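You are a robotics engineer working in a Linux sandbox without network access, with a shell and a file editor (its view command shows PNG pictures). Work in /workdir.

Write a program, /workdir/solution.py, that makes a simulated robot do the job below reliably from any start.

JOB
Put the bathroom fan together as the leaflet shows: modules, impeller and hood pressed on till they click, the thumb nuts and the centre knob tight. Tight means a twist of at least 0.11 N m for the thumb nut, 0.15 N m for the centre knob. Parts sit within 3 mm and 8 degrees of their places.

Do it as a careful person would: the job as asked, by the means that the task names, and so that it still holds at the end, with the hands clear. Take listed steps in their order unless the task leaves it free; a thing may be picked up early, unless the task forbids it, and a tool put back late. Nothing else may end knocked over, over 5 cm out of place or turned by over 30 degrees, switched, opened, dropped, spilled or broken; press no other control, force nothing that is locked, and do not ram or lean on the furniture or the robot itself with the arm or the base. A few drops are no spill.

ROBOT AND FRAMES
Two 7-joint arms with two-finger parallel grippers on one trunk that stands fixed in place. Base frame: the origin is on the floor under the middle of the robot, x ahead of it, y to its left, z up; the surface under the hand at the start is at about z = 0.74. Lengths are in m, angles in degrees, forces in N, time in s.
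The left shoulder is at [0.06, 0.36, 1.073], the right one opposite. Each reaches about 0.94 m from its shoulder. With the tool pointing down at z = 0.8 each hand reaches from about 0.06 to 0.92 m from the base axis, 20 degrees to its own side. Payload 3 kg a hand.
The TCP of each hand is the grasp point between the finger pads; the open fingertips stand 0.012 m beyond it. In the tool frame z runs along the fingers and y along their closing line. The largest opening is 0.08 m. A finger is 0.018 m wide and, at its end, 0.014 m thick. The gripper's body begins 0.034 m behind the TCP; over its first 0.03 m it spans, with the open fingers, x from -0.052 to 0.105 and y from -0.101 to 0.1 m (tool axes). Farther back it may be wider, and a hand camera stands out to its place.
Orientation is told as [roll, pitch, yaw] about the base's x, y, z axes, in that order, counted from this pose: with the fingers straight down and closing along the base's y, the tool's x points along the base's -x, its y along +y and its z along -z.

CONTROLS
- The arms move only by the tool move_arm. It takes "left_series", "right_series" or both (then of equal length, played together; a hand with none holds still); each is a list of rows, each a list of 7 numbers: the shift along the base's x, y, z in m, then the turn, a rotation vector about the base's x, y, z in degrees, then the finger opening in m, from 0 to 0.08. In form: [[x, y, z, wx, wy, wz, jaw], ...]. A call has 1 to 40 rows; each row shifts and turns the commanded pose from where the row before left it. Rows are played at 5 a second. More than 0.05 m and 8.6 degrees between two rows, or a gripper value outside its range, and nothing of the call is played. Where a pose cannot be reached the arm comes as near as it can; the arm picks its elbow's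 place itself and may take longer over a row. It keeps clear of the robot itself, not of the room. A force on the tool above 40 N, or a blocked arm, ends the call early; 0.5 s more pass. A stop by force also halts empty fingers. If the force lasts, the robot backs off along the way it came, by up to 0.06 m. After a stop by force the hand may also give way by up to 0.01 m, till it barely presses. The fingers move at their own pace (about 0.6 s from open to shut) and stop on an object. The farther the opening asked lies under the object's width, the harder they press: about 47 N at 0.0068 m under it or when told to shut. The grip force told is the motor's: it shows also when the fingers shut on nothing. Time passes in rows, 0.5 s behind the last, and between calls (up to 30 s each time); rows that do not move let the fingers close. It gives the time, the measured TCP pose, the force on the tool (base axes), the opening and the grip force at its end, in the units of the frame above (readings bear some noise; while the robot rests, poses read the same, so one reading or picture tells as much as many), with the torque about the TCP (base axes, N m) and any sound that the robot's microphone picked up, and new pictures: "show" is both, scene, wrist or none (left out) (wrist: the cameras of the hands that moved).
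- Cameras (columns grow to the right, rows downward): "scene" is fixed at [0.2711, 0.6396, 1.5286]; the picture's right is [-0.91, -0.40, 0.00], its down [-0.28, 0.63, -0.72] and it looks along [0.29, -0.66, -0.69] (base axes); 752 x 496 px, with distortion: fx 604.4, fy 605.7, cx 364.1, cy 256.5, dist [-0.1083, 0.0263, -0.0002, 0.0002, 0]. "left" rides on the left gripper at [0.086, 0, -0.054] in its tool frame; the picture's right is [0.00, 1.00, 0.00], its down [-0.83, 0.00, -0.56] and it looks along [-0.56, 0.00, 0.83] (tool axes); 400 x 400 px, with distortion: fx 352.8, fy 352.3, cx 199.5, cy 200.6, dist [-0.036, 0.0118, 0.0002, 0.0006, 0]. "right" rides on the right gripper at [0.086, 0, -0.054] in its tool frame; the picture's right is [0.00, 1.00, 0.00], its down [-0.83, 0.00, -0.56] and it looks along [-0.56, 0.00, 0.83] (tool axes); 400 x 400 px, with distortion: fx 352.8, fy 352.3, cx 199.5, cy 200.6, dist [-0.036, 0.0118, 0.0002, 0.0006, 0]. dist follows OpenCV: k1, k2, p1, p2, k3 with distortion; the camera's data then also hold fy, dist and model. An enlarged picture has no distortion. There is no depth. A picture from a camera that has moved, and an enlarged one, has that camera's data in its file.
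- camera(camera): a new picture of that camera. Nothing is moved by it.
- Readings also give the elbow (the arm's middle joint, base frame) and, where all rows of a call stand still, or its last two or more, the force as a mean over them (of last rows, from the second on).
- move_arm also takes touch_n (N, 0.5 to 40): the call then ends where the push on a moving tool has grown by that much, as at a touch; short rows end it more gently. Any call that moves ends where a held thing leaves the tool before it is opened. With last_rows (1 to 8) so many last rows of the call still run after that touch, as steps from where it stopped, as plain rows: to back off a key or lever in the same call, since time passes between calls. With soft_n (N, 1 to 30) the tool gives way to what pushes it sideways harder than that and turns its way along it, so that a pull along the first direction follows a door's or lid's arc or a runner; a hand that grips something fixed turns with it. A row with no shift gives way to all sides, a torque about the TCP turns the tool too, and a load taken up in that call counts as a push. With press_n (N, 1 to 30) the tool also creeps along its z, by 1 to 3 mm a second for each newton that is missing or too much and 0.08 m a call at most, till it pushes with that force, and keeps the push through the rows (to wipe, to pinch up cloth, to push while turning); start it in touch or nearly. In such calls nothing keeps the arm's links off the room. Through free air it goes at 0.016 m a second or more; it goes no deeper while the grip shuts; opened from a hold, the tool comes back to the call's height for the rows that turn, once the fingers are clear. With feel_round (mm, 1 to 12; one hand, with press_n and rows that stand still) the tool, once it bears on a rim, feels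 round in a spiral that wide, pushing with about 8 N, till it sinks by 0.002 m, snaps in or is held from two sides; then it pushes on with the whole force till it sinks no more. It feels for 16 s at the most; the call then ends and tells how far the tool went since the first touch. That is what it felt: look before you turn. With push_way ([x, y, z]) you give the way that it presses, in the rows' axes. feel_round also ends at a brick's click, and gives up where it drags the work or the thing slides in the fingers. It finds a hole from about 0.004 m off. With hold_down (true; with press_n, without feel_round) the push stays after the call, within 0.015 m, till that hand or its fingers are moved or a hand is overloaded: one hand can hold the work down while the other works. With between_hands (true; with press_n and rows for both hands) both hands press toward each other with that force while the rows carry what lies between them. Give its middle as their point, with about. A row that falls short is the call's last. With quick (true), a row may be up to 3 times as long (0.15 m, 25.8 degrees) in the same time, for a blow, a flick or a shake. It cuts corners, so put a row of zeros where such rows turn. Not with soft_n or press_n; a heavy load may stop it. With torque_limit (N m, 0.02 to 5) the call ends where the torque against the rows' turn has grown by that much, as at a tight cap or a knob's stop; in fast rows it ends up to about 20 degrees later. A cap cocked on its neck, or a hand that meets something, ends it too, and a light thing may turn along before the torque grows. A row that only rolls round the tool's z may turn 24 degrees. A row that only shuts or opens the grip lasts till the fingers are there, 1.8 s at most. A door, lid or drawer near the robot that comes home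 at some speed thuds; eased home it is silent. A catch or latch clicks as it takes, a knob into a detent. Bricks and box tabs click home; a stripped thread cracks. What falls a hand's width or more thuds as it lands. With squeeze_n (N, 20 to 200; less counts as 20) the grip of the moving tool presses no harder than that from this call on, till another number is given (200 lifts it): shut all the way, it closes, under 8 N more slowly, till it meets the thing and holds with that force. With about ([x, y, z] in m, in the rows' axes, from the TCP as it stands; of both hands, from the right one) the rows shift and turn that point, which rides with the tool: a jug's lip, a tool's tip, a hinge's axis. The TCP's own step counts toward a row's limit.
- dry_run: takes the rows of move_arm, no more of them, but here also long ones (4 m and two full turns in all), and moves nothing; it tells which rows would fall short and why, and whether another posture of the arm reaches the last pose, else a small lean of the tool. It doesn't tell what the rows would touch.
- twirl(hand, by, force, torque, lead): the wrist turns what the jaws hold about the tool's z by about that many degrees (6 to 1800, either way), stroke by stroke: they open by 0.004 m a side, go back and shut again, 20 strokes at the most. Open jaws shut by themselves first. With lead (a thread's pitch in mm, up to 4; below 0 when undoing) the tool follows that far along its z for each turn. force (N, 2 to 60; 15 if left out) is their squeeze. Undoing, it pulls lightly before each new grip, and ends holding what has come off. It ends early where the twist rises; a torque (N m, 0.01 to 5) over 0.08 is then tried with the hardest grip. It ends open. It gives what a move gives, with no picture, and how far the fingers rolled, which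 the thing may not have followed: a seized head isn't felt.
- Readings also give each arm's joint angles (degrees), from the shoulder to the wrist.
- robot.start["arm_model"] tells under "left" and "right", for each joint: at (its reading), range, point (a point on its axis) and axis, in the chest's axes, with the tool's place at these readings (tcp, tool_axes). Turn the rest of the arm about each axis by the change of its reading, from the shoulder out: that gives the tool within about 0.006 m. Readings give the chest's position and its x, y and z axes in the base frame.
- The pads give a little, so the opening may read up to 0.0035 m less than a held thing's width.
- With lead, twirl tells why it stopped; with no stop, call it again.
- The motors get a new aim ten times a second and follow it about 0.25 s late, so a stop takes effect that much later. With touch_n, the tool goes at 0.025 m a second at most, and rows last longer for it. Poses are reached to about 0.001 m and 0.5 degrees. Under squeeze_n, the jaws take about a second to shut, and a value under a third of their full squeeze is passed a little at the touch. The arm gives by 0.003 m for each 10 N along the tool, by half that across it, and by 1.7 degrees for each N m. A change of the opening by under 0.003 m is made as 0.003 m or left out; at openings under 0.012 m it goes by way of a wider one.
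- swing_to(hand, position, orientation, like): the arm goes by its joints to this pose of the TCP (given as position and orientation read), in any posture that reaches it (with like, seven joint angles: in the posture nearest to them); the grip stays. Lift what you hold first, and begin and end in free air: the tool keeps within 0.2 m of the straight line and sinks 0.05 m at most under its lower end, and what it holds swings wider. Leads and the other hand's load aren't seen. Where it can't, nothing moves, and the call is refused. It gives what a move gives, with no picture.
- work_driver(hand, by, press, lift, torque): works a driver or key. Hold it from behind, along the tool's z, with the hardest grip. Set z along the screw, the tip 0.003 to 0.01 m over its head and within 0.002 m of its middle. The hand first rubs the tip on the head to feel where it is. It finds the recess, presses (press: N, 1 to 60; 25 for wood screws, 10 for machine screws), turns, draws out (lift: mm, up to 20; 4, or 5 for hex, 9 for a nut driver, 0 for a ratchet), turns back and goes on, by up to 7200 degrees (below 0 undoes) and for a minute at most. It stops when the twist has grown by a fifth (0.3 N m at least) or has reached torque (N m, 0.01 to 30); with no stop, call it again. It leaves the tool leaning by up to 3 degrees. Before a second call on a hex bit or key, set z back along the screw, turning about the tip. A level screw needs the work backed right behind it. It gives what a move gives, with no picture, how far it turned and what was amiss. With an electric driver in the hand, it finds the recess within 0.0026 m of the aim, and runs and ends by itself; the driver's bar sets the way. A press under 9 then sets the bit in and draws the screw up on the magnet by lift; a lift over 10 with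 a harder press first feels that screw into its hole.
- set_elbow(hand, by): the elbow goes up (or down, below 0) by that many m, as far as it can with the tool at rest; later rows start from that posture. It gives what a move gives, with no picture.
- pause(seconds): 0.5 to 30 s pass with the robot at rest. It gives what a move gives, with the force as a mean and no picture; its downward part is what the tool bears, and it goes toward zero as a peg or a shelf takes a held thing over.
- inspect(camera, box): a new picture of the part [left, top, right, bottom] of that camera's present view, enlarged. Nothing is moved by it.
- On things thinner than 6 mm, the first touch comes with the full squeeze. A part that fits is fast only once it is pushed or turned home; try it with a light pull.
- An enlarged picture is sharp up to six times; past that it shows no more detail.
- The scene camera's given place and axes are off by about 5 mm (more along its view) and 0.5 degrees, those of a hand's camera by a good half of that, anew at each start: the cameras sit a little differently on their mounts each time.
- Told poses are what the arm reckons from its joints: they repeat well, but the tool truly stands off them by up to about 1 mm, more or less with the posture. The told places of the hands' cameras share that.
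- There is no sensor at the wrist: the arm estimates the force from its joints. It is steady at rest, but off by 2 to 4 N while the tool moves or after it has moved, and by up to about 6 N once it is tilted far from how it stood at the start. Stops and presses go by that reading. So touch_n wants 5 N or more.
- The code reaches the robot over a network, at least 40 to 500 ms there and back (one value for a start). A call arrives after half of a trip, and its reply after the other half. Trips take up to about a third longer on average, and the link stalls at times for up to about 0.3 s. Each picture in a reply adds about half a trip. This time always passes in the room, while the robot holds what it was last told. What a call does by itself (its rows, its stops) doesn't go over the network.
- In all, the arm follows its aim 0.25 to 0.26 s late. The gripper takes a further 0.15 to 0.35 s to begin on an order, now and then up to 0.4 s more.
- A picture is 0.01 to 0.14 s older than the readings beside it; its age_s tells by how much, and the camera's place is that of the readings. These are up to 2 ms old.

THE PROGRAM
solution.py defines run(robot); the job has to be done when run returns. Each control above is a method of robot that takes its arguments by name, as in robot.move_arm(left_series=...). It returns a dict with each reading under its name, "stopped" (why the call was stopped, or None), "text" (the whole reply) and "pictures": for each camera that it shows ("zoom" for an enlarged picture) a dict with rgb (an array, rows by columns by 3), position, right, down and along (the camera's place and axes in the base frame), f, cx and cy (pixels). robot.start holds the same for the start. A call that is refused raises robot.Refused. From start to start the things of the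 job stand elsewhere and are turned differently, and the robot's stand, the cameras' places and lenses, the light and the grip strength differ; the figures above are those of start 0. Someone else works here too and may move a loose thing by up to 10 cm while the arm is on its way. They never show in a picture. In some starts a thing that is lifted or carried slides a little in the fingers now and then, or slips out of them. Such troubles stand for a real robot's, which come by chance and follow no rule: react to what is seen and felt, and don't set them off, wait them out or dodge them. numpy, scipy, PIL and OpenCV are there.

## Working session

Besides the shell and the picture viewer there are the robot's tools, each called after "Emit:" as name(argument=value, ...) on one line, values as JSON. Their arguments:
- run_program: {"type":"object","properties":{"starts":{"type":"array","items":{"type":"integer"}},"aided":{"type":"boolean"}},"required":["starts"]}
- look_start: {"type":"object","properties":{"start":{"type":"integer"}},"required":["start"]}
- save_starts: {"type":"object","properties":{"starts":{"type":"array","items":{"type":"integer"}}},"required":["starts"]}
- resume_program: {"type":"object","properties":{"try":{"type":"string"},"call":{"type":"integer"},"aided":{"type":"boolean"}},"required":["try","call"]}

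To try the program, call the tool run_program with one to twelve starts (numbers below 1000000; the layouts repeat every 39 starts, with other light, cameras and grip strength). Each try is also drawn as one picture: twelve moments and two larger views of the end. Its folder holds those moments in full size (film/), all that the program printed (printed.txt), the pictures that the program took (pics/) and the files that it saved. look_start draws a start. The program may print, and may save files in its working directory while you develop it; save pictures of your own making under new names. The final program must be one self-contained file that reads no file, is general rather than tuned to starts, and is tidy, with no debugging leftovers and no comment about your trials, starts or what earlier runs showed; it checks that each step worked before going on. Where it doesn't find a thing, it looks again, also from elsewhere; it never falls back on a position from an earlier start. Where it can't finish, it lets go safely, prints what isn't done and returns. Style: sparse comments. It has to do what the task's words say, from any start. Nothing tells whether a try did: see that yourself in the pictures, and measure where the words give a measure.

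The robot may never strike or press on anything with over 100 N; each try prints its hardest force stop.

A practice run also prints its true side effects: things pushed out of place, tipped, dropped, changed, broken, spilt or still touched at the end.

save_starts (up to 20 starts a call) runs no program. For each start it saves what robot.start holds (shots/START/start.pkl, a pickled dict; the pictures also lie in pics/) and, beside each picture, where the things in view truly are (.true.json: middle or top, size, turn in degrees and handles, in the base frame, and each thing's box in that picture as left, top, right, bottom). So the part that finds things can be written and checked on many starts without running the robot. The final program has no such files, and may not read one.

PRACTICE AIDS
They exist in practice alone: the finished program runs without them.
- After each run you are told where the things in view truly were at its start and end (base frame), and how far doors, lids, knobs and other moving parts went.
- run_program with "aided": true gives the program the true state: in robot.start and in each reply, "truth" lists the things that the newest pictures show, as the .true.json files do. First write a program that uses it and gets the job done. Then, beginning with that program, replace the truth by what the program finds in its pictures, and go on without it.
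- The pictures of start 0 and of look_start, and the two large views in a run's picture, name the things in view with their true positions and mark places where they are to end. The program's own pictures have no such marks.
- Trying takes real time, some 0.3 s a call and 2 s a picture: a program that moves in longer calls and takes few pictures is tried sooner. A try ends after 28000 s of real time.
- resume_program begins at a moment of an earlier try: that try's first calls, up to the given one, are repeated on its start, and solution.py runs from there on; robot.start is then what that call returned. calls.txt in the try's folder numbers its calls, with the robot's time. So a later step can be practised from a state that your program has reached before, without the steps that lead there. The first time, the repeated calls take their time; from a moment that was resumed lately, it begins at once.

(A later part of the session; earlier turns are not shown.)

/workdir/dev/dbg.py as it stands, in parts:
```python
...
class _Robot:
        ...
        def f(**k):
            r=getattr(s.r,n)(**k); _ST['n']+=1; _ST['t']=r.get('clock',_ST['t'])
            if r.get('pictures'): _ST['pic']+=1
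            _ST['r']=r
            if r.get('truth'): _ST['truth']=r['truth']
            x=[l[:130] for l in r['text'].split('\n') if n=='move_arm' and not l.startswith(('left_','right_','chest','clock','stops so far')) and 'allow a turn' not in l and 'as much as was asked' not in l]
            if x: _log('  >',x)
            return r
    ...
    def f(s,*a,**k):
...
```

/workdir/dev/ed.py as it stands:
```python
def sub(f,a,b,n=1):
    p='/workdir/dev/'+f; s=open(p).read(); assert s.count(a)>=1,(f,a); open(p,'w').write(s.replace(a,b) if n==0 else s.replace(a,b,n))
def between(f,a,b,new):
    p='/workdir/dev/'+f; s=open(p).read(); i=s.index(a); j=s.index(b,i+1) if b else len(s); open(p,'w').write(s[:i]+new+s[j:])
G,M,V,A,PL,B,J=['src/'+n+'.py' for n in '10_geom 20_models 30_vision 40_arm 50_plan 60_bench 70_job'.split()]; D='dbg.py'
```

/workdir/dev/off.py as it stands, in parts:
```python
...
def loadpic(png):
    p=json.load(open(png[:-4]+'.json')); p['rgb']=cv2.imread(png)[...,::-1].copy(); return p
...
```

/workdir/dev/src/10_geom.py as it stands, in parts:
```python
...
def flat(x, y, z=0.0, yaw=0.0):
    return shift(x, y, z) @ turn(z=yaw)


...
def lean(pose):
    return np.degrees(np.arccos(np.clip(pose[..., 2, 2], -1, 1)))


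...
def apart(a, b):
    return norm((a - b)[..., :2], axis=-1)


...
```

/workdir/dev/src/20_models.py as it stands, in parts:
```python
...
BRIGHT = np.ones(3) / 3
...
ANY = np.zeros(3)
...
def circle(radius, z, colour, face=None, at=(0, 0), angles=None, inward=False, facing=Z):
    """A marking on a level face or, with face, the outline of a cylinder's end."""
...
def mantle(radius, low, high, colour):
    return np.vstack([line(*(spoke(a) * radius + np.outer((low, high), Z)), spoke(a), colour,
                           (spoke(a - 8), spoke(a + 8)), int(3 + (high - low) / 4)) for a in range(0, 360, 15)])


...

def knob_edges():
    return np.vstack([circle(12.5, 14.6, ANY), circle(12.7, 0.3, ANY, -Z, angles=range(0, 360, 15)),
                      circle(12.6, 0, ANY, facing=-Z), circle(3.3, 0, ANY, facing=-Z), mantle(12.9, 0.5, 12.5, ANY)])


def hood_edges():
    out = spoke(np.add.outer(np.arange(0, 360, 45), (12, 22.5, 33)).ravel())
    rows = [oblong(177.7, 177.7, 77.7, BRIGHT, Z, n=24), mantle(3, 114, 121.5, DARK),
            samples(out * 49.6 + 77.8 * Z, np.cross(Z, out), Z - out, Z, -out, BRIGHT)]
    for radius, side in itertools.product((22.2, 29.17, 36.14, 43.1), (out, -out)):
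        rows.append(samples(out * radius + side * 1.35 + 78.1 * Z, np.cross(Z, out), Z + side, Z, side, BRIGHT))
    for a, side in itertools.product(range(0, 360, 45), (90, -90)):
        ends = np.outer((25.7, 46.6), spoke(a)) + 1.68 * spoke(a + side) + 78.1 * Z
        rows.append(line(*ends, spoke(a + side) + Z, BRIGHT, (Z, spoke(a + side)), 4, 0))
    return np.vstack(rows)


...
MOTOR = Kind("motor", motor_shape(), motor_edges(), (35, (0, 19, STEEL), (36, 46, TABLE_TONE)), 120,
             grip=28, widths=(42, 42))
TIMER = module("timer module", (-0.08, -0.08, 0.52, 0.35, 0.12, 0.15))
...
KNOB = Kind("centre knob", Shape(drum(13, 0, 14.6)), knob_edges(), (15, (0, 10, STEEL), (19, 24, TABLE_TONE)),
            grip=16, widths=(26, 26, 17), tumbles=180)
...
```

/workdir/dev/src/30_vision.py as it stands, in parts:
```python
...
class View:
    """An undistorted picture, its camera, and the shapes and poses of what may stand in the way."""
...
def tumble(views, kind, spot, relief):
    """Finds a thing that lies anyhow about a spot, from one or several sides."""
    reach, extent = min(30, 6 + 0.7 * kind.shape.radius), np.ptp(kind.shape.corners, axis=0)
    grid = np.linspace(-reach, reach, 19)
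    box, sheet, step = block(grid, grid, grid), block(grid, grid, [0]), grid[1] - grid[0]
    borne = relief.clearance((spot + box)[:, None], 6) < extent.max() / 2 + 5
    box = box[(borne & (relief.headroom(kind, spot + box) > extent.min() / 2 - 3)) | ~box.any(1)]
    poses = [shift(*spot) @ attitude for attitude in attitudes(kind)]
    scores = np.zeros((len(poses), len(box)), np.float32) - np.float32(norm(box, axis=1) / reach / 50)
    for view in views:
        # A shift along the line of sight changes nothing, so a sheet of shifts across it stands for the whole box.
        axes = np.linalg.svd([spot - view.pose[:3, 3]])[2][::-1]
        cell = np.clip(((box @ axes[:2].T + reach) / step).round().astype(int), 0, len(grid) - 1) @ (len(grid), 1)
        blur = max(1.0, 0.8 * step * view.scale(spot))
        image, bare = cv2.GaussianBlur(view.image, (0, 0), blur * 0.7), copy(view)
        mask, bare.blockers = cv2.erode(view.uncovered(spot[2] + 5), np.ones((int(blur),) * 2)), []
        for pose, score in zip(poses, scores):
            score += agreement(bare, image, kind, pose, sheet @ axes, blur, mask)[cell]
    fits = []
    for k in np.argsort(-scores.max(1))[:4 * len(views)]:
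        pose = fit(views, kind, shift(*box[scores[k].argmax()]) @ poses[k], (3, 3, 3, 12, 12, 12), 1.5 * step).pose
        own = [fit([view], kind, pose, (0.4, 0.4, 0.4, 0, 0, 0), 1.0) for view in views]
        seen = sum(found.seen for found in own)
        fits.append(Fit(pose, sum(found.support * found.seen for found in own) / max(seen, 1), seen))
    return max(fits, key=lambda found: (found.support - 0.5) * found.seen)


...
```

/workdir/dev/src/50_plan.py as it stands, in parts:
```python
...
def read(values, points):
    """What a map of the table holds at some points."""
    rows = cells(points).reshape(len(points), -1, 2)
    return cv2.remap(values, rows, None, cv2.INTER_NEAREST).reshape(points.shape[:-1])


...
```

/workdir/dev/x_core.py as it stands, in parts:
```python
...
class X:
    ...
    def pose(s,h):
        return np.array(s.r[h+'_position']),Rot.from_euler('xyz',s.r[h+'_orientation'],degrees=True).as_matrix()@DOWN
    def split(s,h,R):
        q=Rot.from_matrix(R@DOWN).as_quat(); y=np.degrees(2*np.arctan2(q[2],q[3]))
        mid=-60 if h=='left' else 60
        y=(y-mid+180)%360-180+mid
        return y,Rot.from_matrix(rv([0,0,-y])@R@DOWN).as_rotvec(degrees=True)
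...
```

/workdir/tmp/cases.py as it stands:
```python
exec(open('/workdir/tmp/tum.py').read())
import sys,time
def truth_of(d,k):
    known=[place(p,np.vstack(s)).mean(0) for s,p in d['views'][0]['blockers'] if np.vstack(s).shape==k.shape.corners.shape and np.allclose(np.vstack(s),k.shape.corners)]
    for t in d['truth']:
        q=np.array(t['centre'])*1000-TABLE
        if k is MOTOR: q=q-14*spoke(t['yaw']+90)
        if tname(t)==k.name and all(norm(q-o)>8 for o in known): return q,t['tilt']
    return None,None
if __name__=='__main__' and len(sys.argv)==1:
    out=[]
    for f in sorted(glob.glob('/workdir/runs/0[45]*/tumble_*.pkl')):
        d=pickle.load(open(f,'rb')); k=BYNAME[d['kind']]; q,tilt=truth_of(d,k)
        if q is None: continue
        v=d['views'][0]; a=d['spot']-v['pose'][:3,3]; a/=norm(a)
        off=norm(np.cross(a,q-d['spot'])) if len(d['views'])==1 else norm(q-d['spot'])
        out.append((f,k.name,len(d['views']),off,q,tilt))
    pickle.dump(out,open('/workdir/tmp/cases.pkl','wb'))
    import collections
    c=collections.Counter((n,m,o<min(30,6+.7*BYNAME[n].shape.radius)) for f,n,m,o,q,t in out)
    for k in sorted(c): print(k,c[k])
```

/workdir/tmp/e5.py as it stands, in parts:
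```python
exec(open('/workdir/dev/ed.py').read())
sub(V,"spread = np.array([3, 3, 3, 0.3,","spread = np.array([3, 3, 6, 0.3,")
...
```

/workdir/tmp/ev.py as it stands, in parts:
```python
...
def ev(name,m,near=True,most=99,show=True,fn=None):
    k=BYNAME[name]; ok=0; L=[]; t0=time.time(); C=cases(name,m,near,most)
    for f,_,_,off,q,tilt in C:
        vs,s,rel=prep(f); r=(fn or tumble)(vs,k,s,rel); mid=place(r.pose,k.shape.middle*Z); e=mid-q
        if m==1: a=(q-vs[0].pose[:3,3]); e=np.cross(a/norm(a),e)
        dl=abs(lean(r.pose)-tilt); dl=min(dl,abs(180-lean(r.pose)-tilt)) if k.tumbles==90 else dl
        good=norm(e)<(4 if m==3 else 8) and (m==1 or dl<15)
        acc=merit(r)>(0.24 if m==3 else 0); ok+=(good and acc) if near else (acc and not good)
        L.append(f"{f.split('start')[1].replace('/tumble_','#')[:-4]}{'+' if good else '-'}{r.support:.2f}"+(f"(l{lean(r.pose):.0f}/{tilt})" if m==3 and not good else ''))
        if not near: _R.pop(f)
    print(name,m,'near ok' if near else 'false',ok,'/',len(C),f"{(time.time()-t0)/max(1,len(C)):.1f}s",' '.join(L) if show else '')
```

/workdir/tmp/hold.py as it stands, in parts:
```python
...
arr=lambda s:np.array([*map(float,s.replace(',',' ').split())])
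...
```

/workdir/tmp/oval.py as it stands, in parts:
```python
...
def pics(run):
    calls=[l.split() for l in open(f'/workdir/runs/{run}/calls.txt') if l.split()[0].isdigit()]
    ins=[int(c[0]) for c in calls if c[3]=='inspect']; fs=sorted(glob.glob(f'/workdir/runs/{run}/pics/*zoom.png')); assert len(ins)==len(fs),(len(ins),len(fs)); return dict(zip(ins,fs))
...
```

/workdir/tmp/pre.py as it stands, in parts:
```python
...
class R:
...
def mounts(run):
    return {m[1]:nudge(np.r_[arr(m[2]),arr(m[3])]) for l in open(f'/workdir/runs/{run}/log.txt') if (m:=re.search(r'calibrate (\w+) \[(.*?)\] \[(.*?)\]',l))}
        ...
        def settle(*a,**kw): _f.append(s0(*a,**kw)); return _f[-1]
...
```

View /workdir/tmp/m.png

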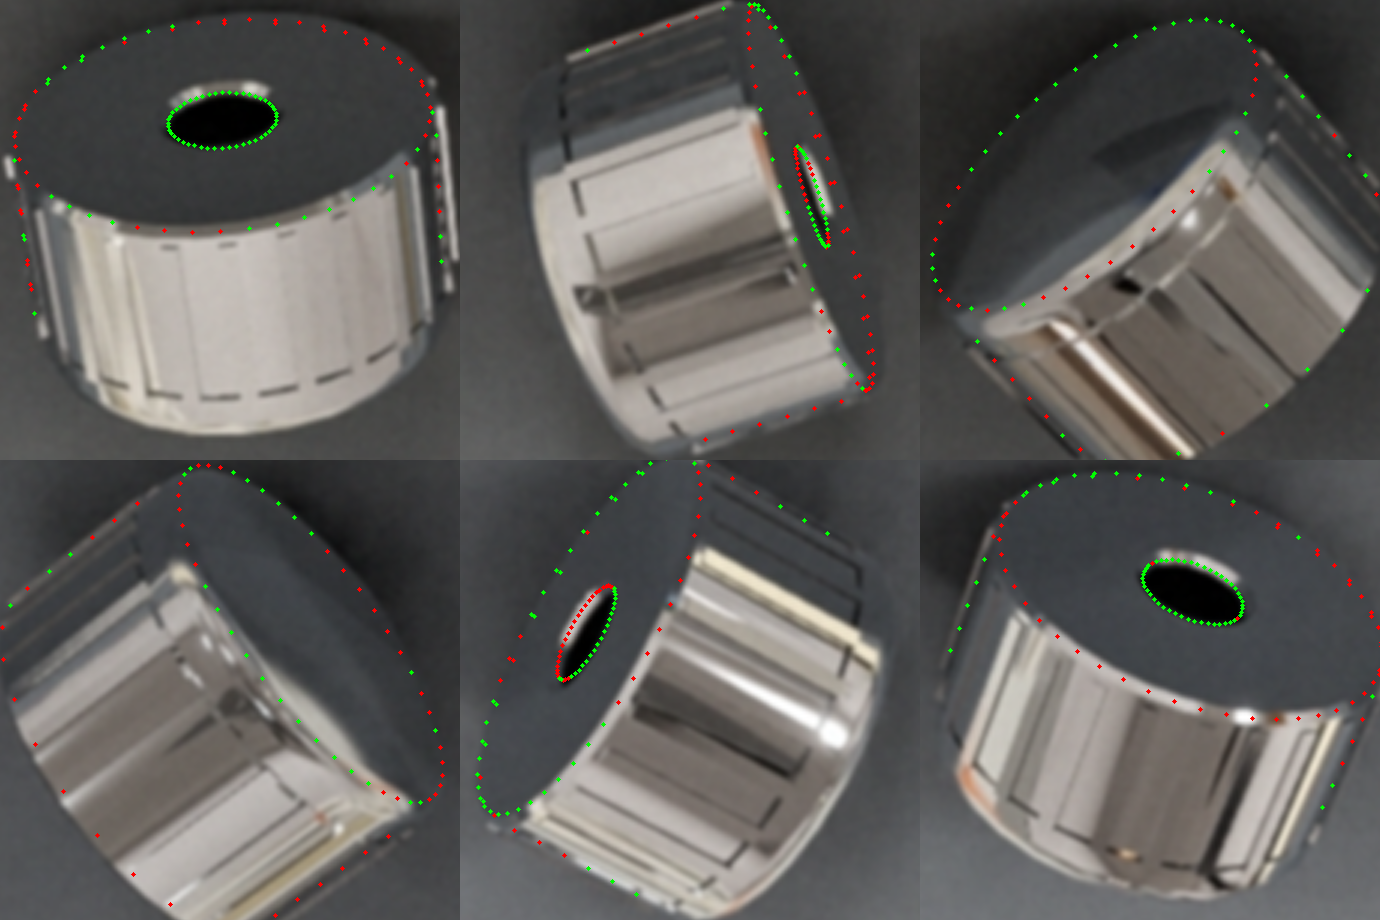

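```bash
cd /workdir; grep -h -E "(identify|see|see_load|sits) centre knob" runs/052*/log.txt | sed -E 's/.*(identify|see_load|see|sits) centre knob ([0-9.]+)\/([0-9]+).*err(\[[^]]*\]).*/\1 \2 \3 \4/' | sort | awk '{printf "%s; ", $0}' | tr -s ' ' | cut -c1-2500; echo; python3 - <<'E'
exec(open('/workdir/dev/ed.py').read())
sub(M,'''    return np.vstack([circle(12.5, 14.6, ANY), circle(12.7, 0.3, ANY, -Z, angles=range(0, 360, 15)),
''','''    return np.vstack([circle(12.5, 14.6, ANY), circle(12.5, 14.6, ANY, Z),
                      circle(12.7, 0.3, ANY, -Z, angles=range(0, 360, 15)),
''')
sub(M,"grip=28, widths=(42, 42))","grip=28, widths=(42, 42), tumbles=40)")
E
cat > tmp/b.py <<'E'
exec(open('/workdir/tmp/ev.py').read())
ev('centre knob',3); ev('centre knob',3,False,30); ev('centre knob',1)
E
cat > tmp/a.py <<'E'
exec(open('/workdir/tmp/ev.py').read())
ev('motor',3,most=10); ev('motor',1,most=16)
E
python3 tmp/a.py > tmp/a.out & python3 tmp/b.py; wait; cat tmp/a.out
```

```text
identify 0.00 72 [ 82.7 932. -1.7]; identify 0.03 71 [300. 496.3 -1.7]; identify 0.04 68 [191.2 455.9 -1.7]; identify 0.04 71 [364.3 453.1 -1.7]; identify 0.04 72 [ 499.1 1048.6 -1.7]; identify 0.05 60 [130.9 110.8 -1.7]; identify 0.06 71 [-169.1 325. -1.7]; identify 0.06 71 [-215.3 356.9 -1.7]; identify 0.06 71 [-81.5 246.3 -1.7]; identify 0.06 72 [-264.1 617.4 -1.7]; identify 0.06 72 [119. 221.2 -1.7]; identify 0.07 67 [-78.7 650. -1.7]; identify 0.07 71 [ 569. 1082.5 -1.7]; identify 0.07 71 [-215.2 296.7 -1.7]; identify 0.07 71 [-81.7 214.4 -1.7]; identify 0.07 71 [407.1 178.4 -1.7]; identify 0.08 51 [167.2 278.5 -1.7]; identify 0.08 71 [-54.1 -95.6 -1.7]; identify 0.08 72 [ 509.4 1048.5 -1.7]; identify 0.08 72 [124.6 194.3 -1.7]; identify 0.08 78 [351.2 622.4 -1.7]; identify 0.09 67 [ 17.8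 204.8 -1.7]; identify 0.09 78 [496.2 847.6 -1.7]; identify 0.09 78 [497.9 849.6 -1.7]; identify 0.10 70 [ 19. 650.9 -1.7]; identify 0.10 71 [255.9 208.4 -1.7]; identify 0.10 72 [647.1 181.8 -1.7]; identify 0.11 71 [ 584.1 1080.4 -1.7]; identify 0.11 71 [-243.7 564.9 -1.7]; identify 0.11 71 [-79. 713.7 -1.7]; identify 0.11 71 [219.4 550.6 -1.7]; identify 0.11 72 [-268.4 359.5 -1.7]; identify 0.12 43 [482. 492.1 -1.7]; identify 0.12 72 [122.5 196.3 -1.7]; identify 0.12 72 [273.9 253.2 -1.7]; identify 0.13 62 [310.8 234.9 -1.7]; identify 0.13 71 [ 555.2 1022.5 -1.7]; identify 0.13 71 [ 555.2 1023.1 -1.7]; identify 0.13 71 [-188.4 511.8 -1.7]; identify 0.13 78 [238.3 192. -1.7]; identify 0.14 71 [-265.3 555. -1.7]; identify 0.14 72 [254.6 205.9 -1.7]; identify 0.14 72 [255.7 238.1 -1.7]; identify 0.14 72 [497.5 701.1 -1.7]; identify 0.15 71 [132.5 214.7 -1.7]; identify 0.15 72 [-214. 550.1 -1.7]; identify 0.15 72 [285.7 597.2 -1.7]; identify 0.16 25 [ 79.7 1036.2 -1.7]; identify 0.17 54 [-133.9 393.5 -1.7]; identify 0.17 71 [ 77.8 601.8 -1.7]; identify 0.17 72 [-139.3 583.3 -1.7]; identify 0.17 78 [151.8 501.3 -1.7]; identify 0.18 77 [129.2 205.2 -1.7]; identify 0.20 50 [445.1 65.8 -1.7]; identify 0.22 72 [ 98.2 247.6 -1.7]; identify 0.22 78 [ 78.5 185.6 -1.7]; identify 0.23 26 [385.2 594.4 -1.7]; identify 0.23 43 [-37.5 385. -1.7]; identify 0.23 56 [ 415.7 1084. -1.7]; identify 0.30 33 [ 389. 1092.1 -1.7]; identify 0.45 71 [ 1. -0.3 -1.7]; identify 0.56 16 [634.9 255.4 -1.7]; identify 0.67 67 [-0.1 1. -1.7]; identify 0.69 72 [ 1.6 -0.8 -1.7]; identify 0.71 72 [ 2.1 0.8 -1.7]; identify 0.73 78 [ 1.5 2.2 -1.7]; identify 0.78 72 [ 0.9 2.9 -1.7]; identify 0.81 72 [ 1. 1.8 -

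centre knob 3 near ok 13 / 20 3.2s 130#673+0.83 123#1015+0.74 123#1045+0.71 123#1075+0.75 123#1105+0.74 123#1477+0.71 123#1535+0.73 123#866+0.70 126#816+0.63 126#858+0.67 126#864+0.64 171#725+0.67 171#786-0.39(l36/90) 171#792+0.53 171#800+0.54 175#675+0.74 175#709+0.81 175#740-0.82(l0/180) 175#815-0.33(l2/90) 175#823-0.37(l47/90)
centre knob 3 false 0 / 26 2.9s 130#667-0.16(l67/0) 120#855-0.27(l68/90) 120#878-0.21(l58/90) 120#884-0.21(l59/90) 120#890-0.21(l57/90) 123#1143-0.45(l109/180) 123#1149-0.21(l69/180) 123#1176-0.00(l105/180) 123#1570-0.41(l105/180) 123#1576-0.34(l70/180) 123#1599-0.00(l90/180) 123#1605-0.00(l45/180) 126#810-0.24(l70/0) 126#822-0.44(l101/0) 126#846-0.28(l81/0) 126#852+0.62 171#690-0.15(l58/38) 171#696-0.12(l112/38) 171#702-0.27(l85/38) 171#752-0.24(l57/90) 171#774-0.41(l116/90) 171#780-0.31(l108/90) 175#772-0.40(l39/90) 175#778-0.00(l75/90) 175#784-0.39(l72/90) 175#808-0.00(l60/90)
centre knob 1 near ok 15 / 23 0.8s 130#648+0.50 123#1000+0.82 123#1002+0.84 123#1030+0.80 123#1090+0.78 123#1092+0.82 123#1463+0.70 123#849-0.51 123#850-0.49 123#851-0.45 126#800+0.88 126#802+0.52 126#826-0.79 171#669+0.41 171#705+0.85 171#736+0.61 171#742+0.56 171#756+0.48 175#664+0.75 175#690+0.83 175#728+0.81 175#754+0.46 175#788+0.42
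motor 3 near ok 9 / 11 12.2s 101#540+0.89 117#208+0.81 123#201+0.87 129#309+0.79 131#219+0.84 171#274-0.84(l24/24) 172#237-0.90(l19/19) 174#198+0.91 175#267+0.91 177#211+0.89 178#269+0.90
motor 1 near ok 7 / 22 3.9s 101#512-0.24 139#214+0.96 117#173-0.26 120#141-0.22 123#181+0.83 123#188+0.82 126#145+0.29 129#288+0.81 129#296+0.79 131#181-0.32 171#209+0.80 172#173+0.47 172#216-0.30 172#224-0.26 174#143-0.21 174#180+0.49 175#168+0.43 175#247+0.39 177#167+0.31 177#182-0.26 178#256+0.93 178#299-0.23
```

```bash
cd /workdir; cat > tmp/kn.py <<'E'
__name__='x'; exec(open('/workdir/tmp/pre.py').read()); exec(open('/workdir/tmp/ev.py').read())
RUNS=[r.split('/')[-1] for r in sorted(glob.glob('/workdir/runs/05[12]_*'))]
D=[]
for run in RUNS:
    P=pics(run); M=mounts(run); n=0
    for l in open(f'/workdir/runs/{run}/log.txt'):
        if m:=re.search(r'(scan|take_hold [a-z ]+) ([lr])\[',l): side={'l':'left','r':'right'}[m[2]]
        if (m:=re.search(r'#(\d+) +(identify|see) centre knob (\S+)/\d+ \[(.*?)\] y(-?\d+) l0 err\[(.*?)\] tilt0',l)) and norm(arr(m[6]))<6 and abs(arr(m[4])[2])<.5 and n<3:
            n+=1; D.append((m[2],View(loadpic(P[int(m[1])]),M[side],[]),arr(m[4])-arr(m[6])*(1,1,0)))
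A15=range(0,360,15)
def model(top,rim,r=12.5,hole=3.3): return np.vstack([circle(r, 14.6, top),*([circle(12.5, 14.6, rim, Z)] if rim is not None else []),circle(12.7, 0.3, ANY, -Z, angles=A15),circle(12.6, 0, ANY, facing=-Z), circle(hole, 0, ANY, facing=-Z), mantle(12.9, 0.5, 12.5, ANY)])
def normal():
    for tag in ('identify','see'):
        F=[(settle(v,KNOB,[flat(*q[:2]+2)],22 if tag=='identify' else 8),q) for t,v,q in D if t==tag]
        print('  ',tag,np.sort([round(f.support,2) for f,q in F]),'err',np.mean([apart(f.pose[:3,3],q) for f,q in F]).round(2))
E
cat > tmp/a.py <<'E'
exec(open('/workdir/tmp/kn.py').read())
for top,rim in ((BRIGHT,None),(ANY,None),(BRIGHT,ANY),(ANY,ANY),(BRIGHT,BRIGHT)):
    KNOB.edges=model(top,rim); print(top,rim); normal()
E
python3 tmp/a.py
```

```text
[0.33 0.33 0.33] None
   identify [0.61 0.63 0.67 0.69 0.71 0.72 0.74 0.77 0.78 0.79 0.8  0.81 0.82] err 1.93
   see [0.56 0.69 0.72 0.79 0.85 0.89] err 0.81
[0. 0. 0.] None
   identify [0.42 0.61 0.67 0.69 0.7  0.71 0.74 0.76 0.77 0.78 0.8  0.81 0.82] err 1.79
   see [0.55 0.65 0.72 0.83 0.89 0.92] err 0.82
[0.33 0.33 0.33] [0. 0. 0.]
   identify [0.66 0.7  0.71 0.74 0.75 0.77 0.79 0.81 0.82 0.82 0.83 0.84 0.87] err 1.91
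   see [0.61 0.7  0.76 0.86 0.86 0.88] err 0.99
[0. 0. 0.] [0. 0. 0.]
   identify [0.65 0.7  0.7  0.74 0.75 0.77 0.79 0.81 0.82 0.82 0.83 0.84 0.87] err 1.91
   see [0.64 0.71 0.77 0.87 0.89 0.89] err 1.0
[0.33 0.33 0.33] [0.33 0.33 0.33]
   identify [0.7  0.7  0.71 0.74 0.76 0.77 0.79 0.81 0.82 0.82 0.83 0.86 0.87] err 1.91
   see [0.62 0.71 0.76 0.86 0.86 0.9 ] err 0.99
```

```bash
cd /workdir; python3 - <<'E'
exec(open('/workdir/dev/ed.py').read())
between(M,"def knob_edges","def hood_edges",'''def knob_edges():
    return np.vstack([circle(12.5, 14.6, ANY), circle(12.5, 14.6, ANY, Z), circle(12.6, 0.2, ANY, -Z),
                      circle(12.5, 0, ANY, facing=-Z), circle(3.3, 0, ANY, facing=-Z), mantle(12.9, 0.5, 12.5, ANY)])


''')
sub(V,"(found.support - 0.5) * found.seen","(found.support - 0.35) * found.seen")
sub(V,"[:4 * len(views)]","[:8 * len(views)]")
E
sed -i 's/{r.support:.2f}"+/{r.support:.2f}"+(f":{r.seen}" if m==3 else "")+/' tmp/ev.py
cat > tmp/b.py <<'E'
exec(open('/workdir/tmp/kn.py').read()); normal()
ev('centre knob',3); ev('centre knob',3,False,30); ev('centre knob',1)
E
cat > tmp/a.py <<'E'
exec(open('/workdir/tmp/ev.py').read())
ev('motor',1,most=16)
src=open('/workdir/dev/src/30_vision.py').read()
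exec(src.replace("    fits = []\n    for k in np.argsort","    scores -= np.float32(lean(np.array(poses))[:,None]/400*len(views))\n    fits = []\n    for k in np.argsort"))
ev('motor',1,most=16)
E
python3 tmp/a.py > tmp/a.out & python3 tmp/b.py; wait; cat tmp/a.out
```

```text
   identify [0.66 0.66 0.69 0.69 0.73 0.75 0.76 0.78 0.81 0.81 0.81 0.81 0.84] err 1.91
   see [0.61 0.67 0.69 0.82 0.86 0.87] err 0.91
centre knob 3 near ok 13 / 20 4.0s 130#673+0.84:330 123#1015+0.72:480 123#1045+0.71:468 123#1075+0.75:474 123#1105+0.72:468 123#1477+0.71:468 123#1535+0.71:468 123#866+0.69:454 126#816+0.66:330 126#858+0.61:330 126#864+0.62:330 171#725+0.67:330 171#786+0.52:426 171#792+0.54:420 171#800+0.53:427 175#675+0.69:324 175#709+0.80:330 175#740+0.72:474 175#815+0.35:420 175#823-0.38:228(l69/90)
centre knob 3 false 0 / 26 4.0s 130#667-0.20:248(l68/0) 120#855-0.29:202(l76/90) 120#878-0.18:274(l59/90) 120#884-0.25:276(l55/90) 120#890-0.24:282(l59/90) 123#1143-0.41:82(l109/180) 123#1149-0.33:326(l64/180) 123#1176-0.00:228(l60/180) 123#1570-0.45:304(l72/180) 123#1576-0.32:279(l70/180) 123#1599-0.00:228(l60/180) 123#1605-0.00:228(l60/180) 126#810-0.44:95(l72/0) 126#822-0.56:186(l78/0) 126#846-0.33:228(l77/0) 126#852+0.61:324 171#690-0.21:279(l90/38) 171#696-0.13:228(l68/38) 171#702-0.22:274(l85/38) 171#752-0.23:275(l57/90) 171#774-0.40:188(l116/90) 171#780-0.36:181(l112/90) 175#772-0.36:280(l141/90) 175#778-0.00:180(l105/90) 175#784-0.30:196(l107/90) 175#808-0.00:260(l60/90)
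centre knob 1 near ok 13 / 23 1.1s 130#648+0.76 123#1000+0.82 123#1002+0.81 123#1030+0.80 123#1090+0.81 123#1092+0.81 123#1463+0.82 123#849-0.50 123#850-0.52 123#851-0.46 126#800+0.89 126#802+0.51 126#826-0.63 171#669+0.40 171#705+0.82 171#736+0.47 171#742+0.50 171#756+0.50 175#664+0.77 175#690+0.81 175#728+0.80 175#754+0.39 175#788+0.48
motor 1 near ok 10 / 22 3.9s 101#512-0.24 139#214+0.96 117#173-0.26 120#141+0.47 123#181+0.83 123#188+0.82 126#145+0.29 129#288+0.81 129#296+0.79 131#181+0.79 171#209+0.80 172#173+0.80 172#216-0.30 172#224+0.56 174#143-0.27 174#180+0.49 175#168+0.43 175#247+0.39 177#167+0.31 177#182+0.28 178#256+0.93 178#299+0.32
motor 1 near ok 15 / 22 3.8s 101#512-0.22 139#214+0.96 117#173-0.26 120#141+0.56 123#181+0.83 123#188+0.82 126#145+0.40 129#288+0.81 129#296+0.80 131#181+0.79 171#209+0.80 172#173+0.80 172#216+0.93 172#224+0.93 174#143+0.71 174#180+0.49 175#168+0.80 175#247+0.86 177#167+0.43 177#182+0.37 178#256+0.93 178#299+0.37
```

```bash
cd /workdir; ls; ls dev dev/src; wc -l dev/src/*; cat dev/build.sh
```

```text
__pycache__
data_e1
data_e2
dev
mont.py
pics
runs
shots
solution.py
start0
tmp
truth.pkl
dev:
build.sh
dbg.py
e1.py
e2.py
ed.py
m1.py
m2.py
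m3.py
m4.py
m5.py
m6.py
meas.py
off.py
old
resume.sh
s1.py
s2.py
src
t1.py
t2.py
t20.py
t21.py
t22.py
t23.py
t24.py
t25.py
t27.py
t3.py
t4.py
t5.py
t6.py
t7.py
t8.py
t9.py
t_common.py
t_phys.py
t_truth5.py
u1.py
x1.py
x_core.py

dev/src:
10_geom.py
20_models.py
30_vision.py
40_arm.py
50_plan.py
60_bench.py
70_job.py
  141 dev/src/10_geom.py
  238 dev/src/20_models.py
  276 dev/src/30_vision.py
  174 dev/src/40_arm.py
  169 dev/src/50_plan.py
  371 dev/src/60_bench.py
  370 dev/src/70_job.py
 1739 total
#!/bin/bash
# usage: build.sh [extra dev files...]
cd /workdir; cat dev/src/*.py > solution.py; for f in "$@"; do cat dev/$f >> solution.py; done; python3 -m py_compile solution.py
```

```bash
cd /workdir/dev; cat src/10_geom.py src/20_models.py
```

```text
"""Puts the bathroom fan together.

Lengths are in mm and angles in degrees, in the base frame with z counted from the table top.
Poses are 4 x 4 matrices.
"""
import itertools
import re
from collections import namedtuple
from contextlib import suppress
from copy import copy
from dataclasses import dataclass, replace

import cv2
import numpy as np
from numpy.linalg import inv, norm
from scipy.spatial import ConvexHull
from scipy.spatial.transform import Rotation

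TABLE = np.array([0.0, 0.0, 740.0])
X, Y, Z = np.eye(3)


class Trouble(Exception):
    """A step did not work."""


class Lost(Trouble):
    """A thing is nowhere to be seen."""


# ---------------------------------------------------------------- geometry

def shift(x=0.0, y=0.0, z=0.0):
    pose = np.eye(4)
    pose[:3, 3] = x, y, z
    return pose


def turn(x=0.0, y=0.0, z=0.0):
    pose = np.eye(4)
    pose[:3, :3] = cv2.Rodrigues(np.radians([x, y, z]).astype(float))[0]
    return pose


def flat(x, y, z=0.0, yaw=0.0):
    return shift(x, y, z) @ turn(z=yaw)


DOWN = turn(y=180)


def tool(x, y, z, yaw=0.0, tilt=0.0):
    """A hand pose. A positive tilt lowers the camera's side."""
    return flat(x, y, z, yaw) @ turn(y=-tilt) @ DOWN


def place(pose, points):
    return np.asarray(points, float) @ pose[:3, :3].T + pose[:3, 3]


def place_all(poses, points):
    return points @ poses[:, :3, :3].transpose(0, 2, 1) + poses[:, None, :3, 3]


def spun(pose, angle, centre):
    """A pose turned about the vertical through a point."""
    return flat(*centre[:2], 0, angle) @ shift(*-np.asarray(centre[:2])) @ pose


def level(pose, z):
    return shift(z=z - pose[2, 3]) @ pose


def rotvec(pose):
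    return Rotation.from_matrix(pose[:3, :3]).as_rotvec(degrees=True)


def wrap(angle, period=360.0):
    return (angle + period / 2) % period - period / 2


def heading(vector):
    return np.degrees(np.arctan2(vector[..., 1], vector[..., 0]))


def lean(pose):
    return np.degrees(np.arccos(np.clip(pose[..., 2, 2], -1, 1)))


def lying(pose):
    return 45 < lean(pose) < 135


def apart(a, b):
    return norm((a - b)[..., :2], axis=-1)


def excess(value, limit):
    return np.maximum(value - limit, 0)


def spoke(angles):
    a = np.radians(angles)
    return np.stack([np.cos(a), np.sin(a), 0 * a], -1)


def block(xs, ys, zs):
    return np.array(list(itertools.product(xs, ys, zs)), float)


def lattice(xs, ys, zs, step):
    """Points all over the surface of a block."""
    points = block(*(np.linspace(a, b, int(np.ceil((b - a) / step)) + 1) for a, b in (xs, ys, zs)))
    return points[np.any((points == points.min(0)) | (points == points.max(0)), 1)]


def drum(radius, low, high, at=(0, 0), n=16):
    rim = spoke(np.arange(n) * 360 / n) * radius + (*at[:2], 0)
    return np.vstack([rim + low * Z, rim + high * Z])


class Shape:
    """A body made of convex solids, each given by its corners."""

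    def __init__(self, *solids):
        self.solids = solids
        self.faces = [np.unique(ConvexHull(solid).equations.round(4), axis=0) for solid in solids]
        self.corners = np.vstack(solids)
        self.middle = (self.corners.min(0) + self.corners.max(0)) / 2
        self.radius = norm(self.corners - self.middle, axis=1).max()

    def hides(self, pose, points, eye):
        """Which points the body keeps from the eye. Its own skin hides nothing."""
        points, eye = place(inv(pose), points), place(inv(pose), eye)
        hidden = np.zeros(len(points), bool)
        for faces in self.faces:
            a, b = (p @ faces[:, :3].T + faces[:, 3] + 0.9 for p in (points, eye))
            crossing = a / np.where(a == b, 1, a - b)
            enter = np.where(a > 0, np.where(b > 0, 1, crossing), 0).max(1)
            hidden |= enter < np.where((a <= 0) & (b > 0), crossing, 1).min(1)
        return hidden

# ---------------------------------------------------------------- what the parts look like
# An edge model has one row per sample: point, tangent, outward direction, the normals of the two
# faces that meet there (equal for a marking), and the colour by which inside exceeds outside.

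BRIGHT = np.ones(3) / 3
DARK = -BRIGHT
GREEN = np.array([-0.5, 1.0, -0.5])
BLUE = np.array([-0.8, 0.0, 0.8])
WARM = -BLUE
ANY = np.zeros(3)


def samples(points, tangent, out, face, other, colour):
    return np.stack(np.broadcast_arrays(points, tangent, out, face, other, colour), 1).astype(float)


def circle(radius, z, colour, face=None, at=(0, 0), angles=None, inward=False, facing=Z):
    """A marking on a level face or, with face, the outline of a cylinder's end."""
    out = spoke(np.arange(0, 360, 7.5) if angles is None else np.asarray(angles, float))
    points, tangent = out * radius + (*at[:2], z), np.cross(Z, out)
    if face is None:
        return samples(points, tangent, -out if inward else out, facing, facing, colour)
    return samples(points, tangent, out + face, face, out, colour)


def line(a, b, out, colour, faces=(Z, Z), n=8, margin=0.12):
    a, b = np.array(a, float), np.array(b, float)
    points = a + np.outer(np.linspace(margin, 1 - margin, n), b - a)
    return samples(points, (b - a) / norm(b - a), out, *faces, colour)


def oblong(width, depth, z, colour, face=None, at=(0, 0), n=8, margin=0.12):
    half, rows = np.array([width, depth, 0]) / 2, []
    for out in (X, Y, -X, -Y):
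        middle, along = out * half + (*at[:2], z), np.cross(Z, out) * half
        kind = (out, colour, (Z, Z)) if face is None else (out + face, colour, (face, out))
        rows.append(line(middle - along, middle + along, *kind, n, margin))
    return np.vstack(rows)


def rounded(points, tangent, face, other, rounding, colour):
    """The outline of the rounded edge between two faces, in three facets."""
    rows = []
    for a in (0, 30, 60):
        first, middle, last = (face * c + other * s for c, s, _ in spoke(a + np.array([0, 15, 30])))
        rows.append(samples(points + rounding * (middle - face - other), tangent, middle, first, last, colour))
    return np.vstack(rows)


def mantle(radius, low, high, colour):
    return np.vstack([line(*(spoke(a) * radius + np.outer((low, high), Z)), spoke(a), colour,
                           (spoke(a - 8), spoke(a + 8)), int(3 + (high - low) / 4)) for a in range(0, 360, 15)])


def cylinder(radius, height, rounding, colour):
    out = spoke(np.arange(0, 360, 7.5))
    ends = [rounded(out * radius + z * Z, np.cross(Z, out), face, out, rounding, colour)
            for z, face in ((0, -Z), (height, Z))]
    return np.vstack([*ends, mantle(radius, rounding, height - rounding, colour)])


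def cuboid(xs, ys, zs, rounding, colour):
    ends, axes, rows = np.array([xs, ys, zs], float), np.eye(3), []
    for k, i, j in itertools.product(range(3), (0, 1), (0, 1)):
        u, v = (k + 1) % 3, (k + 2) % 3
        along = np.outer(np.interp(np.linspace(0.12, 0.88, 10), (0, 1), ends[k]), axes[k])
        faces = axes[u] * (2 * i - 1), axes[v] * (2 * j - 1)
        rows.append(rounded(along + axes[u] * ends[u, i] + axes[v] * ends[v, j], axes[k], *faces, rounding, colour))
    return np.vstack(rows)


STUDS = spoke(np.array([90, 210, 330])) * 55
SOCKETS = {"timer module": (-53, 57), "humidity module": (53, 57), "capacitor": (0, -61)}
PITCH = 0.8
TINTS = {"timer module": GREEN, "humidity module": BLUE}


def plate_edges():
    rows = [oblong(163.9, 163.9, 19.9, DARK, n=14), oblong(181.6, 181.6, 0.2, BRIGHT, -Z, n=10),
            circle(13.6, 15.5, WARM, Z, SOCKETS["capacitor"]),
            circle(10.55, 15.5, X, at=SOCKETS["capacitor"], inward=True)]
    for name, tint in TINTS.items():
        rows.append(oblong(25.1, 11, 13.8, DARK, at=SOCKETS[name], n=6, margin=0.2))
        rows.append(oblong(35.7, 21.7, 13.8, tint, Z, SOCKETS[name], 7))
    for a in range(0, 360, 30):
        rows.append(circle(39.8, 4.1, DARK, angles=a + np.linspace(7, 23, 4)))
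        rows.append(circle(25.95, 4.1, DARK, angles=a + np.linspace(8, 22, 3), inward=True))
        for out in (spoke(a + 90), spoke(a - 90)):
            ends = np.outer((26, 40), spoke(a)) + 1.65 * out + 4.8 * Z
            rows.append(line(*ends, out + Z, BRIGHT, (Z, out), 3, 0.25))
    return np.vstack(rows)


def plate_shape():
    walls = [place(turn(z=a), block((82, 84.5), (-84.5, 84.5), (4, 20))) for a in range(0, 360, 90)]
    studs = [drum(radius, 4, top, stud, 8) for stud in STUDS for radius, top in ((7.5, 10), (2.7, 37))]
    sockets = [block((-18, 18), (-11, 11), (4, 14)) + (*SOCKETS[name], 0) for name in TINTS]
    return Shape(block((-91, 91), (-91, 91), (0, 4)), drum(13.6, 4, 15.5, SOCKETS["capacitor"]),
                 *walls, *studs, *sockets)


def motor_edges():
    out = spoke(np.arange(0, 360, 7.5))
    rows = [circle(20.85, 35.7, ANY, Z), circle(6, 39.4, ANY, angles=range(0, 360, 15)),
            *(samples(out * 21 + z * Z, np.cross(Z, out), way, out, out, WARM) for z, way in ((18.6, -Z), (30.8, Z)))]
    for stud in STUDS:
        a = heading(stud)
        rows.append(circle(3.25, 14.3, DARK, at=stud, angles=range(0, 360, 20)))
        rows.append(circle(9.55, 14.3, ANY, Z, stud, a + np.linspace(-115, 115, 20)))
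        rows.append(circle(9.55, 14.3, BRIGHT, -Z, stud, a + np.linspace(-115, 115, 12)))
        for out in (spoke(a + 90), spoke(a - 90)):
            rows.append(line(*(np.outer((30, 48), spoke(a)) + 7.05 * out + 14.3 * Z), out + Z, ANY, (Z, out), 6))
    return np.vstack(rows)


def motor_shape():
    arms = [np.vstack([drum(9.4, 11, 14.3, stud, 8), drum(5, 11, 14.3, n=4)]) for stud in STUDS]
    return Shape(drum(21, 0, 35.7), drum(3, 35, 57.5, n=8), *arms)


def knob_edges():
    return np.vstack([circle(12.5, 14.6, ANY), circle(12.5, 14.6, ANY, Z), circle(12.6, 0.2, ANY, -Z),
                      circle(12.5, 0, ANY, facing=-Z), circle(3.3, 0, ANY, facing=-Z), mantle(12.9, 0.5, 12.5, ANY)])


def hood_edges():
    out = spoke(np.add.outer(np.arange(0, 360, 45), (12, 22.5, 33)).ravel())
    rows = [oblong(177.7, 177.7, 77.7, BRIGHT, Z, n=24), mantle(3, 114, 121.5, DARK),
            samples(out * 49.6 + 77.8 * Z, np.cross(Z, out), Z - out, Z, -out, BRIGHT)]
    for radius, side in itertools.product((22.2, 29.17, 36.14, 43.1), (out, -out)):
        rows.append(samples(out * radius + side * 1.35 + 78.1 * Z, np.cross(Z, out), Z + side, Z, side, BRIGHT))
    for a, side in itertools.product(range(0, 360, 45), (90, -90)):
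        ends = np.outer((25.7, 46.6), spoke(a)) + 1.68 * spoke(a + side) + 78.1 * Z
        rows.append(line(*ends, spoke(a + side) + Z, BRIGHT, (Z, spoke(a + side)), 4, 0))
    return np.vstack(rows)


def module_edges(name):
    return np.vstack([cuboid((-18.05, 18.05), (-11, 11), (8.8, 36), 1.5, TINTS[name]),
                      cuboid((-11.9, 11.9), (-4.9, 4.9), (0, 9.1), 0.7, DARK - TINTS[name] / 2)])


def leaflet_edges():
    foot, top = np.array([-45.0, 0, 0]), np.array([148.0, 0, 265])
    face = (np.cross(top - foot, Y) / norm(top - foot),) * 2
    sides = [line(foot + 210 * out, top + 210 * out, out, BRIGHT, face, 30, 0.02) for out in (Y, -Y)]
    return np.vstack([line(foot - 210 * Y, foot + 210 * Y, foot - top, BRIGHT, face, 30, 0.02), *sides])


def leaflet_shape():
    slope = np.linspace((-45, 0), (148, 265), 7)
    return Shape(*(np.vstack([block([x], (-210, 210), (0, z)) for x, z in pair]) for pair in zip(slope, slope[1:])))


# Tones are logarithms of brightness, red over blue and green over both, relative to the table,
# followed by how much each may vary.
TABLE_TONE = (0, 0, 0, 0.35, 0.05, 0.05)
WHITE = (0.55, 0.07, 0, 0.2, 0.06, 0.05)
SLOTTED = (0.05, 0.07, 0, 0.5, 0.07, 0.05)
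STEEL = (0.22, 0.09, 0, 0.25, 0.04, 0.05)
BLACK = (-1.1, 0.05, 0, 0.45, 0.15, 0.1)


@dataclass(eq=False)
class Kind:
    name: str
    shape: Shape
    edges: np.ndarray
    patches: tuple           # the height at which they are seen, then rings: inner and outer radius, tone
    period: int = 0          # the turn after which it is the same again; 0 if round
    count: int = 1
    grip: float = 0.0        # height of the TCP on it
    widths: tuple = ()       # where it is held, along its x, y and z
    squeeze: float = 40.0
    soft: bool = False       # goes oval in the grip
    rests: tuple = (np.eye(4),)
    tumbles: int = 20        # how far a fall may tip it; 90 if it is the same either way up

    @property
    def round_grip(self):
        return self.widths[0] == self.widths[1]

    @property
    def bulky(self):
        return self.shape.radius > 45

    @property
    def least_seen(self):
        return max(20, self.shape.radius / 3)


def module(name, tone):
    shape = Shape(block((-18, 18), (-11, 11), (8.8, 36)), block((-12, 12), (-5, 5), (0, 8.8)))
    rests = np.eye(4), shift(z=11) @ turn(x=90) @ shift(z=-22), shift(z=18) @ turn(y=90) @ shift(z=-22)
    return Kind(name, shape, module_edges(name), (18, (0, 11, tone), (32, 38, TABLE_TONE)), 180,
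                grip=33, widths=(36, 22, 36), squeeze=200, rests=rests, tumbles=180)


PLATE = Kind("back plate", plate_shape(), plate_edges(),
             (4, (0, 21, WHITE), (29, 37, (-0.2, 0.07, 0, 0.35, 0.07, 0.05)), (44, 70, WHITE),
              (115, 140, TABLE_TONE)), 360)
HOOD = Kind("hood", Shape(block((-89, 89), (-89, 89), (0, 78)), drum(15, 78, 97), drum(3, 97, 122, n=8)),
            hood_edges(), (78, (22, 47, (0.15, 0.07, 0, 0.25, 0.07, 0.05)), (55, 84, WHITE), (130, 160, TABLE_TONE)),
            90, grip=95, widths=(30, 30), squeeze=200)
LEAFLET = Kind("leaflet", leaflet_shape(), leaflet_edges(), (), 360)
DISC = Kind("front disc", Shape(drum(72, 0, 3, n=24), drum(20, 3, 16)),
            np.vstack([circle(71.6, 3, BRIGHT, Z), circle(71.6, 0, WARM, -Z), circle(3.58, 16, DARK)]),
            (3, (24, 66, (0.53, 0.19, 0.03, 0.2, 0.06, 0.05)), (77, 84, TABLE_TONE)), grip=18, widths=(40, 40),
            tumbles=50)
MAT = Kind("filter mat", Shape(drum(60, 0, 4.2, n=24), drum(24, 4, 15)),
           np.vstack([circle(60.3, 4.7, DARK, Z), circle(56.25, 4.4, BRIGHT), circle(24.1, 14.8, DARK, Z),
                      circle(24.05, 4.2, DARK, -Z)]),
           (8, (0, 21, BLACK), (30, 50, (0.3, -0.18, 0, 0.2, 0.07, 0.05))), grip=18, widths=(48, 48),
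           tumbles=50)
IMPELLER = Kind("impeller", Shape(drum(17, 0, 25.3), drum(48, 0, 14.5)),
                np.vstack([circle(3.37, 24.9, DARK), circle(17, 24.9, ANY, Z)]),
                (16, (0, 38, (-0.12, -0.68, 0.38, 0.35, 0.2, 0.12))), grip=28.5, widths=(34, 34), squeeze=200,
                tumbles=60)
MOTOR = Kind("motor", motor_shape(), motor_edges(), (35, (0, 19, STEEL), (36, 46, TABLE_TONE)), 120,
             grip=28, widths=(42, 42), tumbles=40)
TIMER = module("timer module", (-0.08, -0.08, 0.52, 0.35, 0.12, 0.15))
HUMIDITY = module("humidity module", (-0.03, -0.8, 0.02, 0.35, 0.22, 0.1))
CAPACITOR = Kind("capacitor", Shape(drum(10, 0, 34)),
                 np.vstack([cylinder(10, 34, 2, WARM), circle(7, 34.2, DARK)]),
                 (22, (0, 9, (-0.15, 1.0, 0, 0.4, 0.4, 0.08)), (28, 34, TABLE_TONE)), grip=34, widths=(20, 20, 34),
                 tumbles=180)
NUT = Kind("thumb nut", Shape(drum(10, 0, 12)),
           np.vstack([cylinder(10.1, 12, 1.1, WARM), circle(2.65, 11.6, DARK, Z)]),
           (9, (0, 8, (-0.06, 0.8, 0.22, 0.4, 0.3, 0.08)), (16, 21, TABLE_TONE)), count=3, grip=14, widths=(20, 20, 12),
           tumbles=90)
BUSH = Kind("rubber bush", Shape(drum(8, 0, 10)), cylinder(8, 10, 1.4, DARK),
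            (6, (0, 6, BLACK), (14, 19, TABLE_TONE)), count=3, grip=13.5, widths=(16, 16, 10),
            squeeze=20, soft=True, tumbles=90)
KNOB = Kind("centre knob", Shape(drum(13, 0, 14.6)), knob_edges(), (15, (0, 10, STEEL), (19, 24, TABLE_TONE)),
            grip=16, widths=(26, 26, 17), tumbles=180)
LANDMARKS = (PLATE, HOOD, LEAFLET)
KINDS = (*LANDMARKS, DISC, MAT, IMPELLER, TIMER, HUMIDITY, CAPACITOR, NUT, BUSH, MOTOR, KNOB)
```

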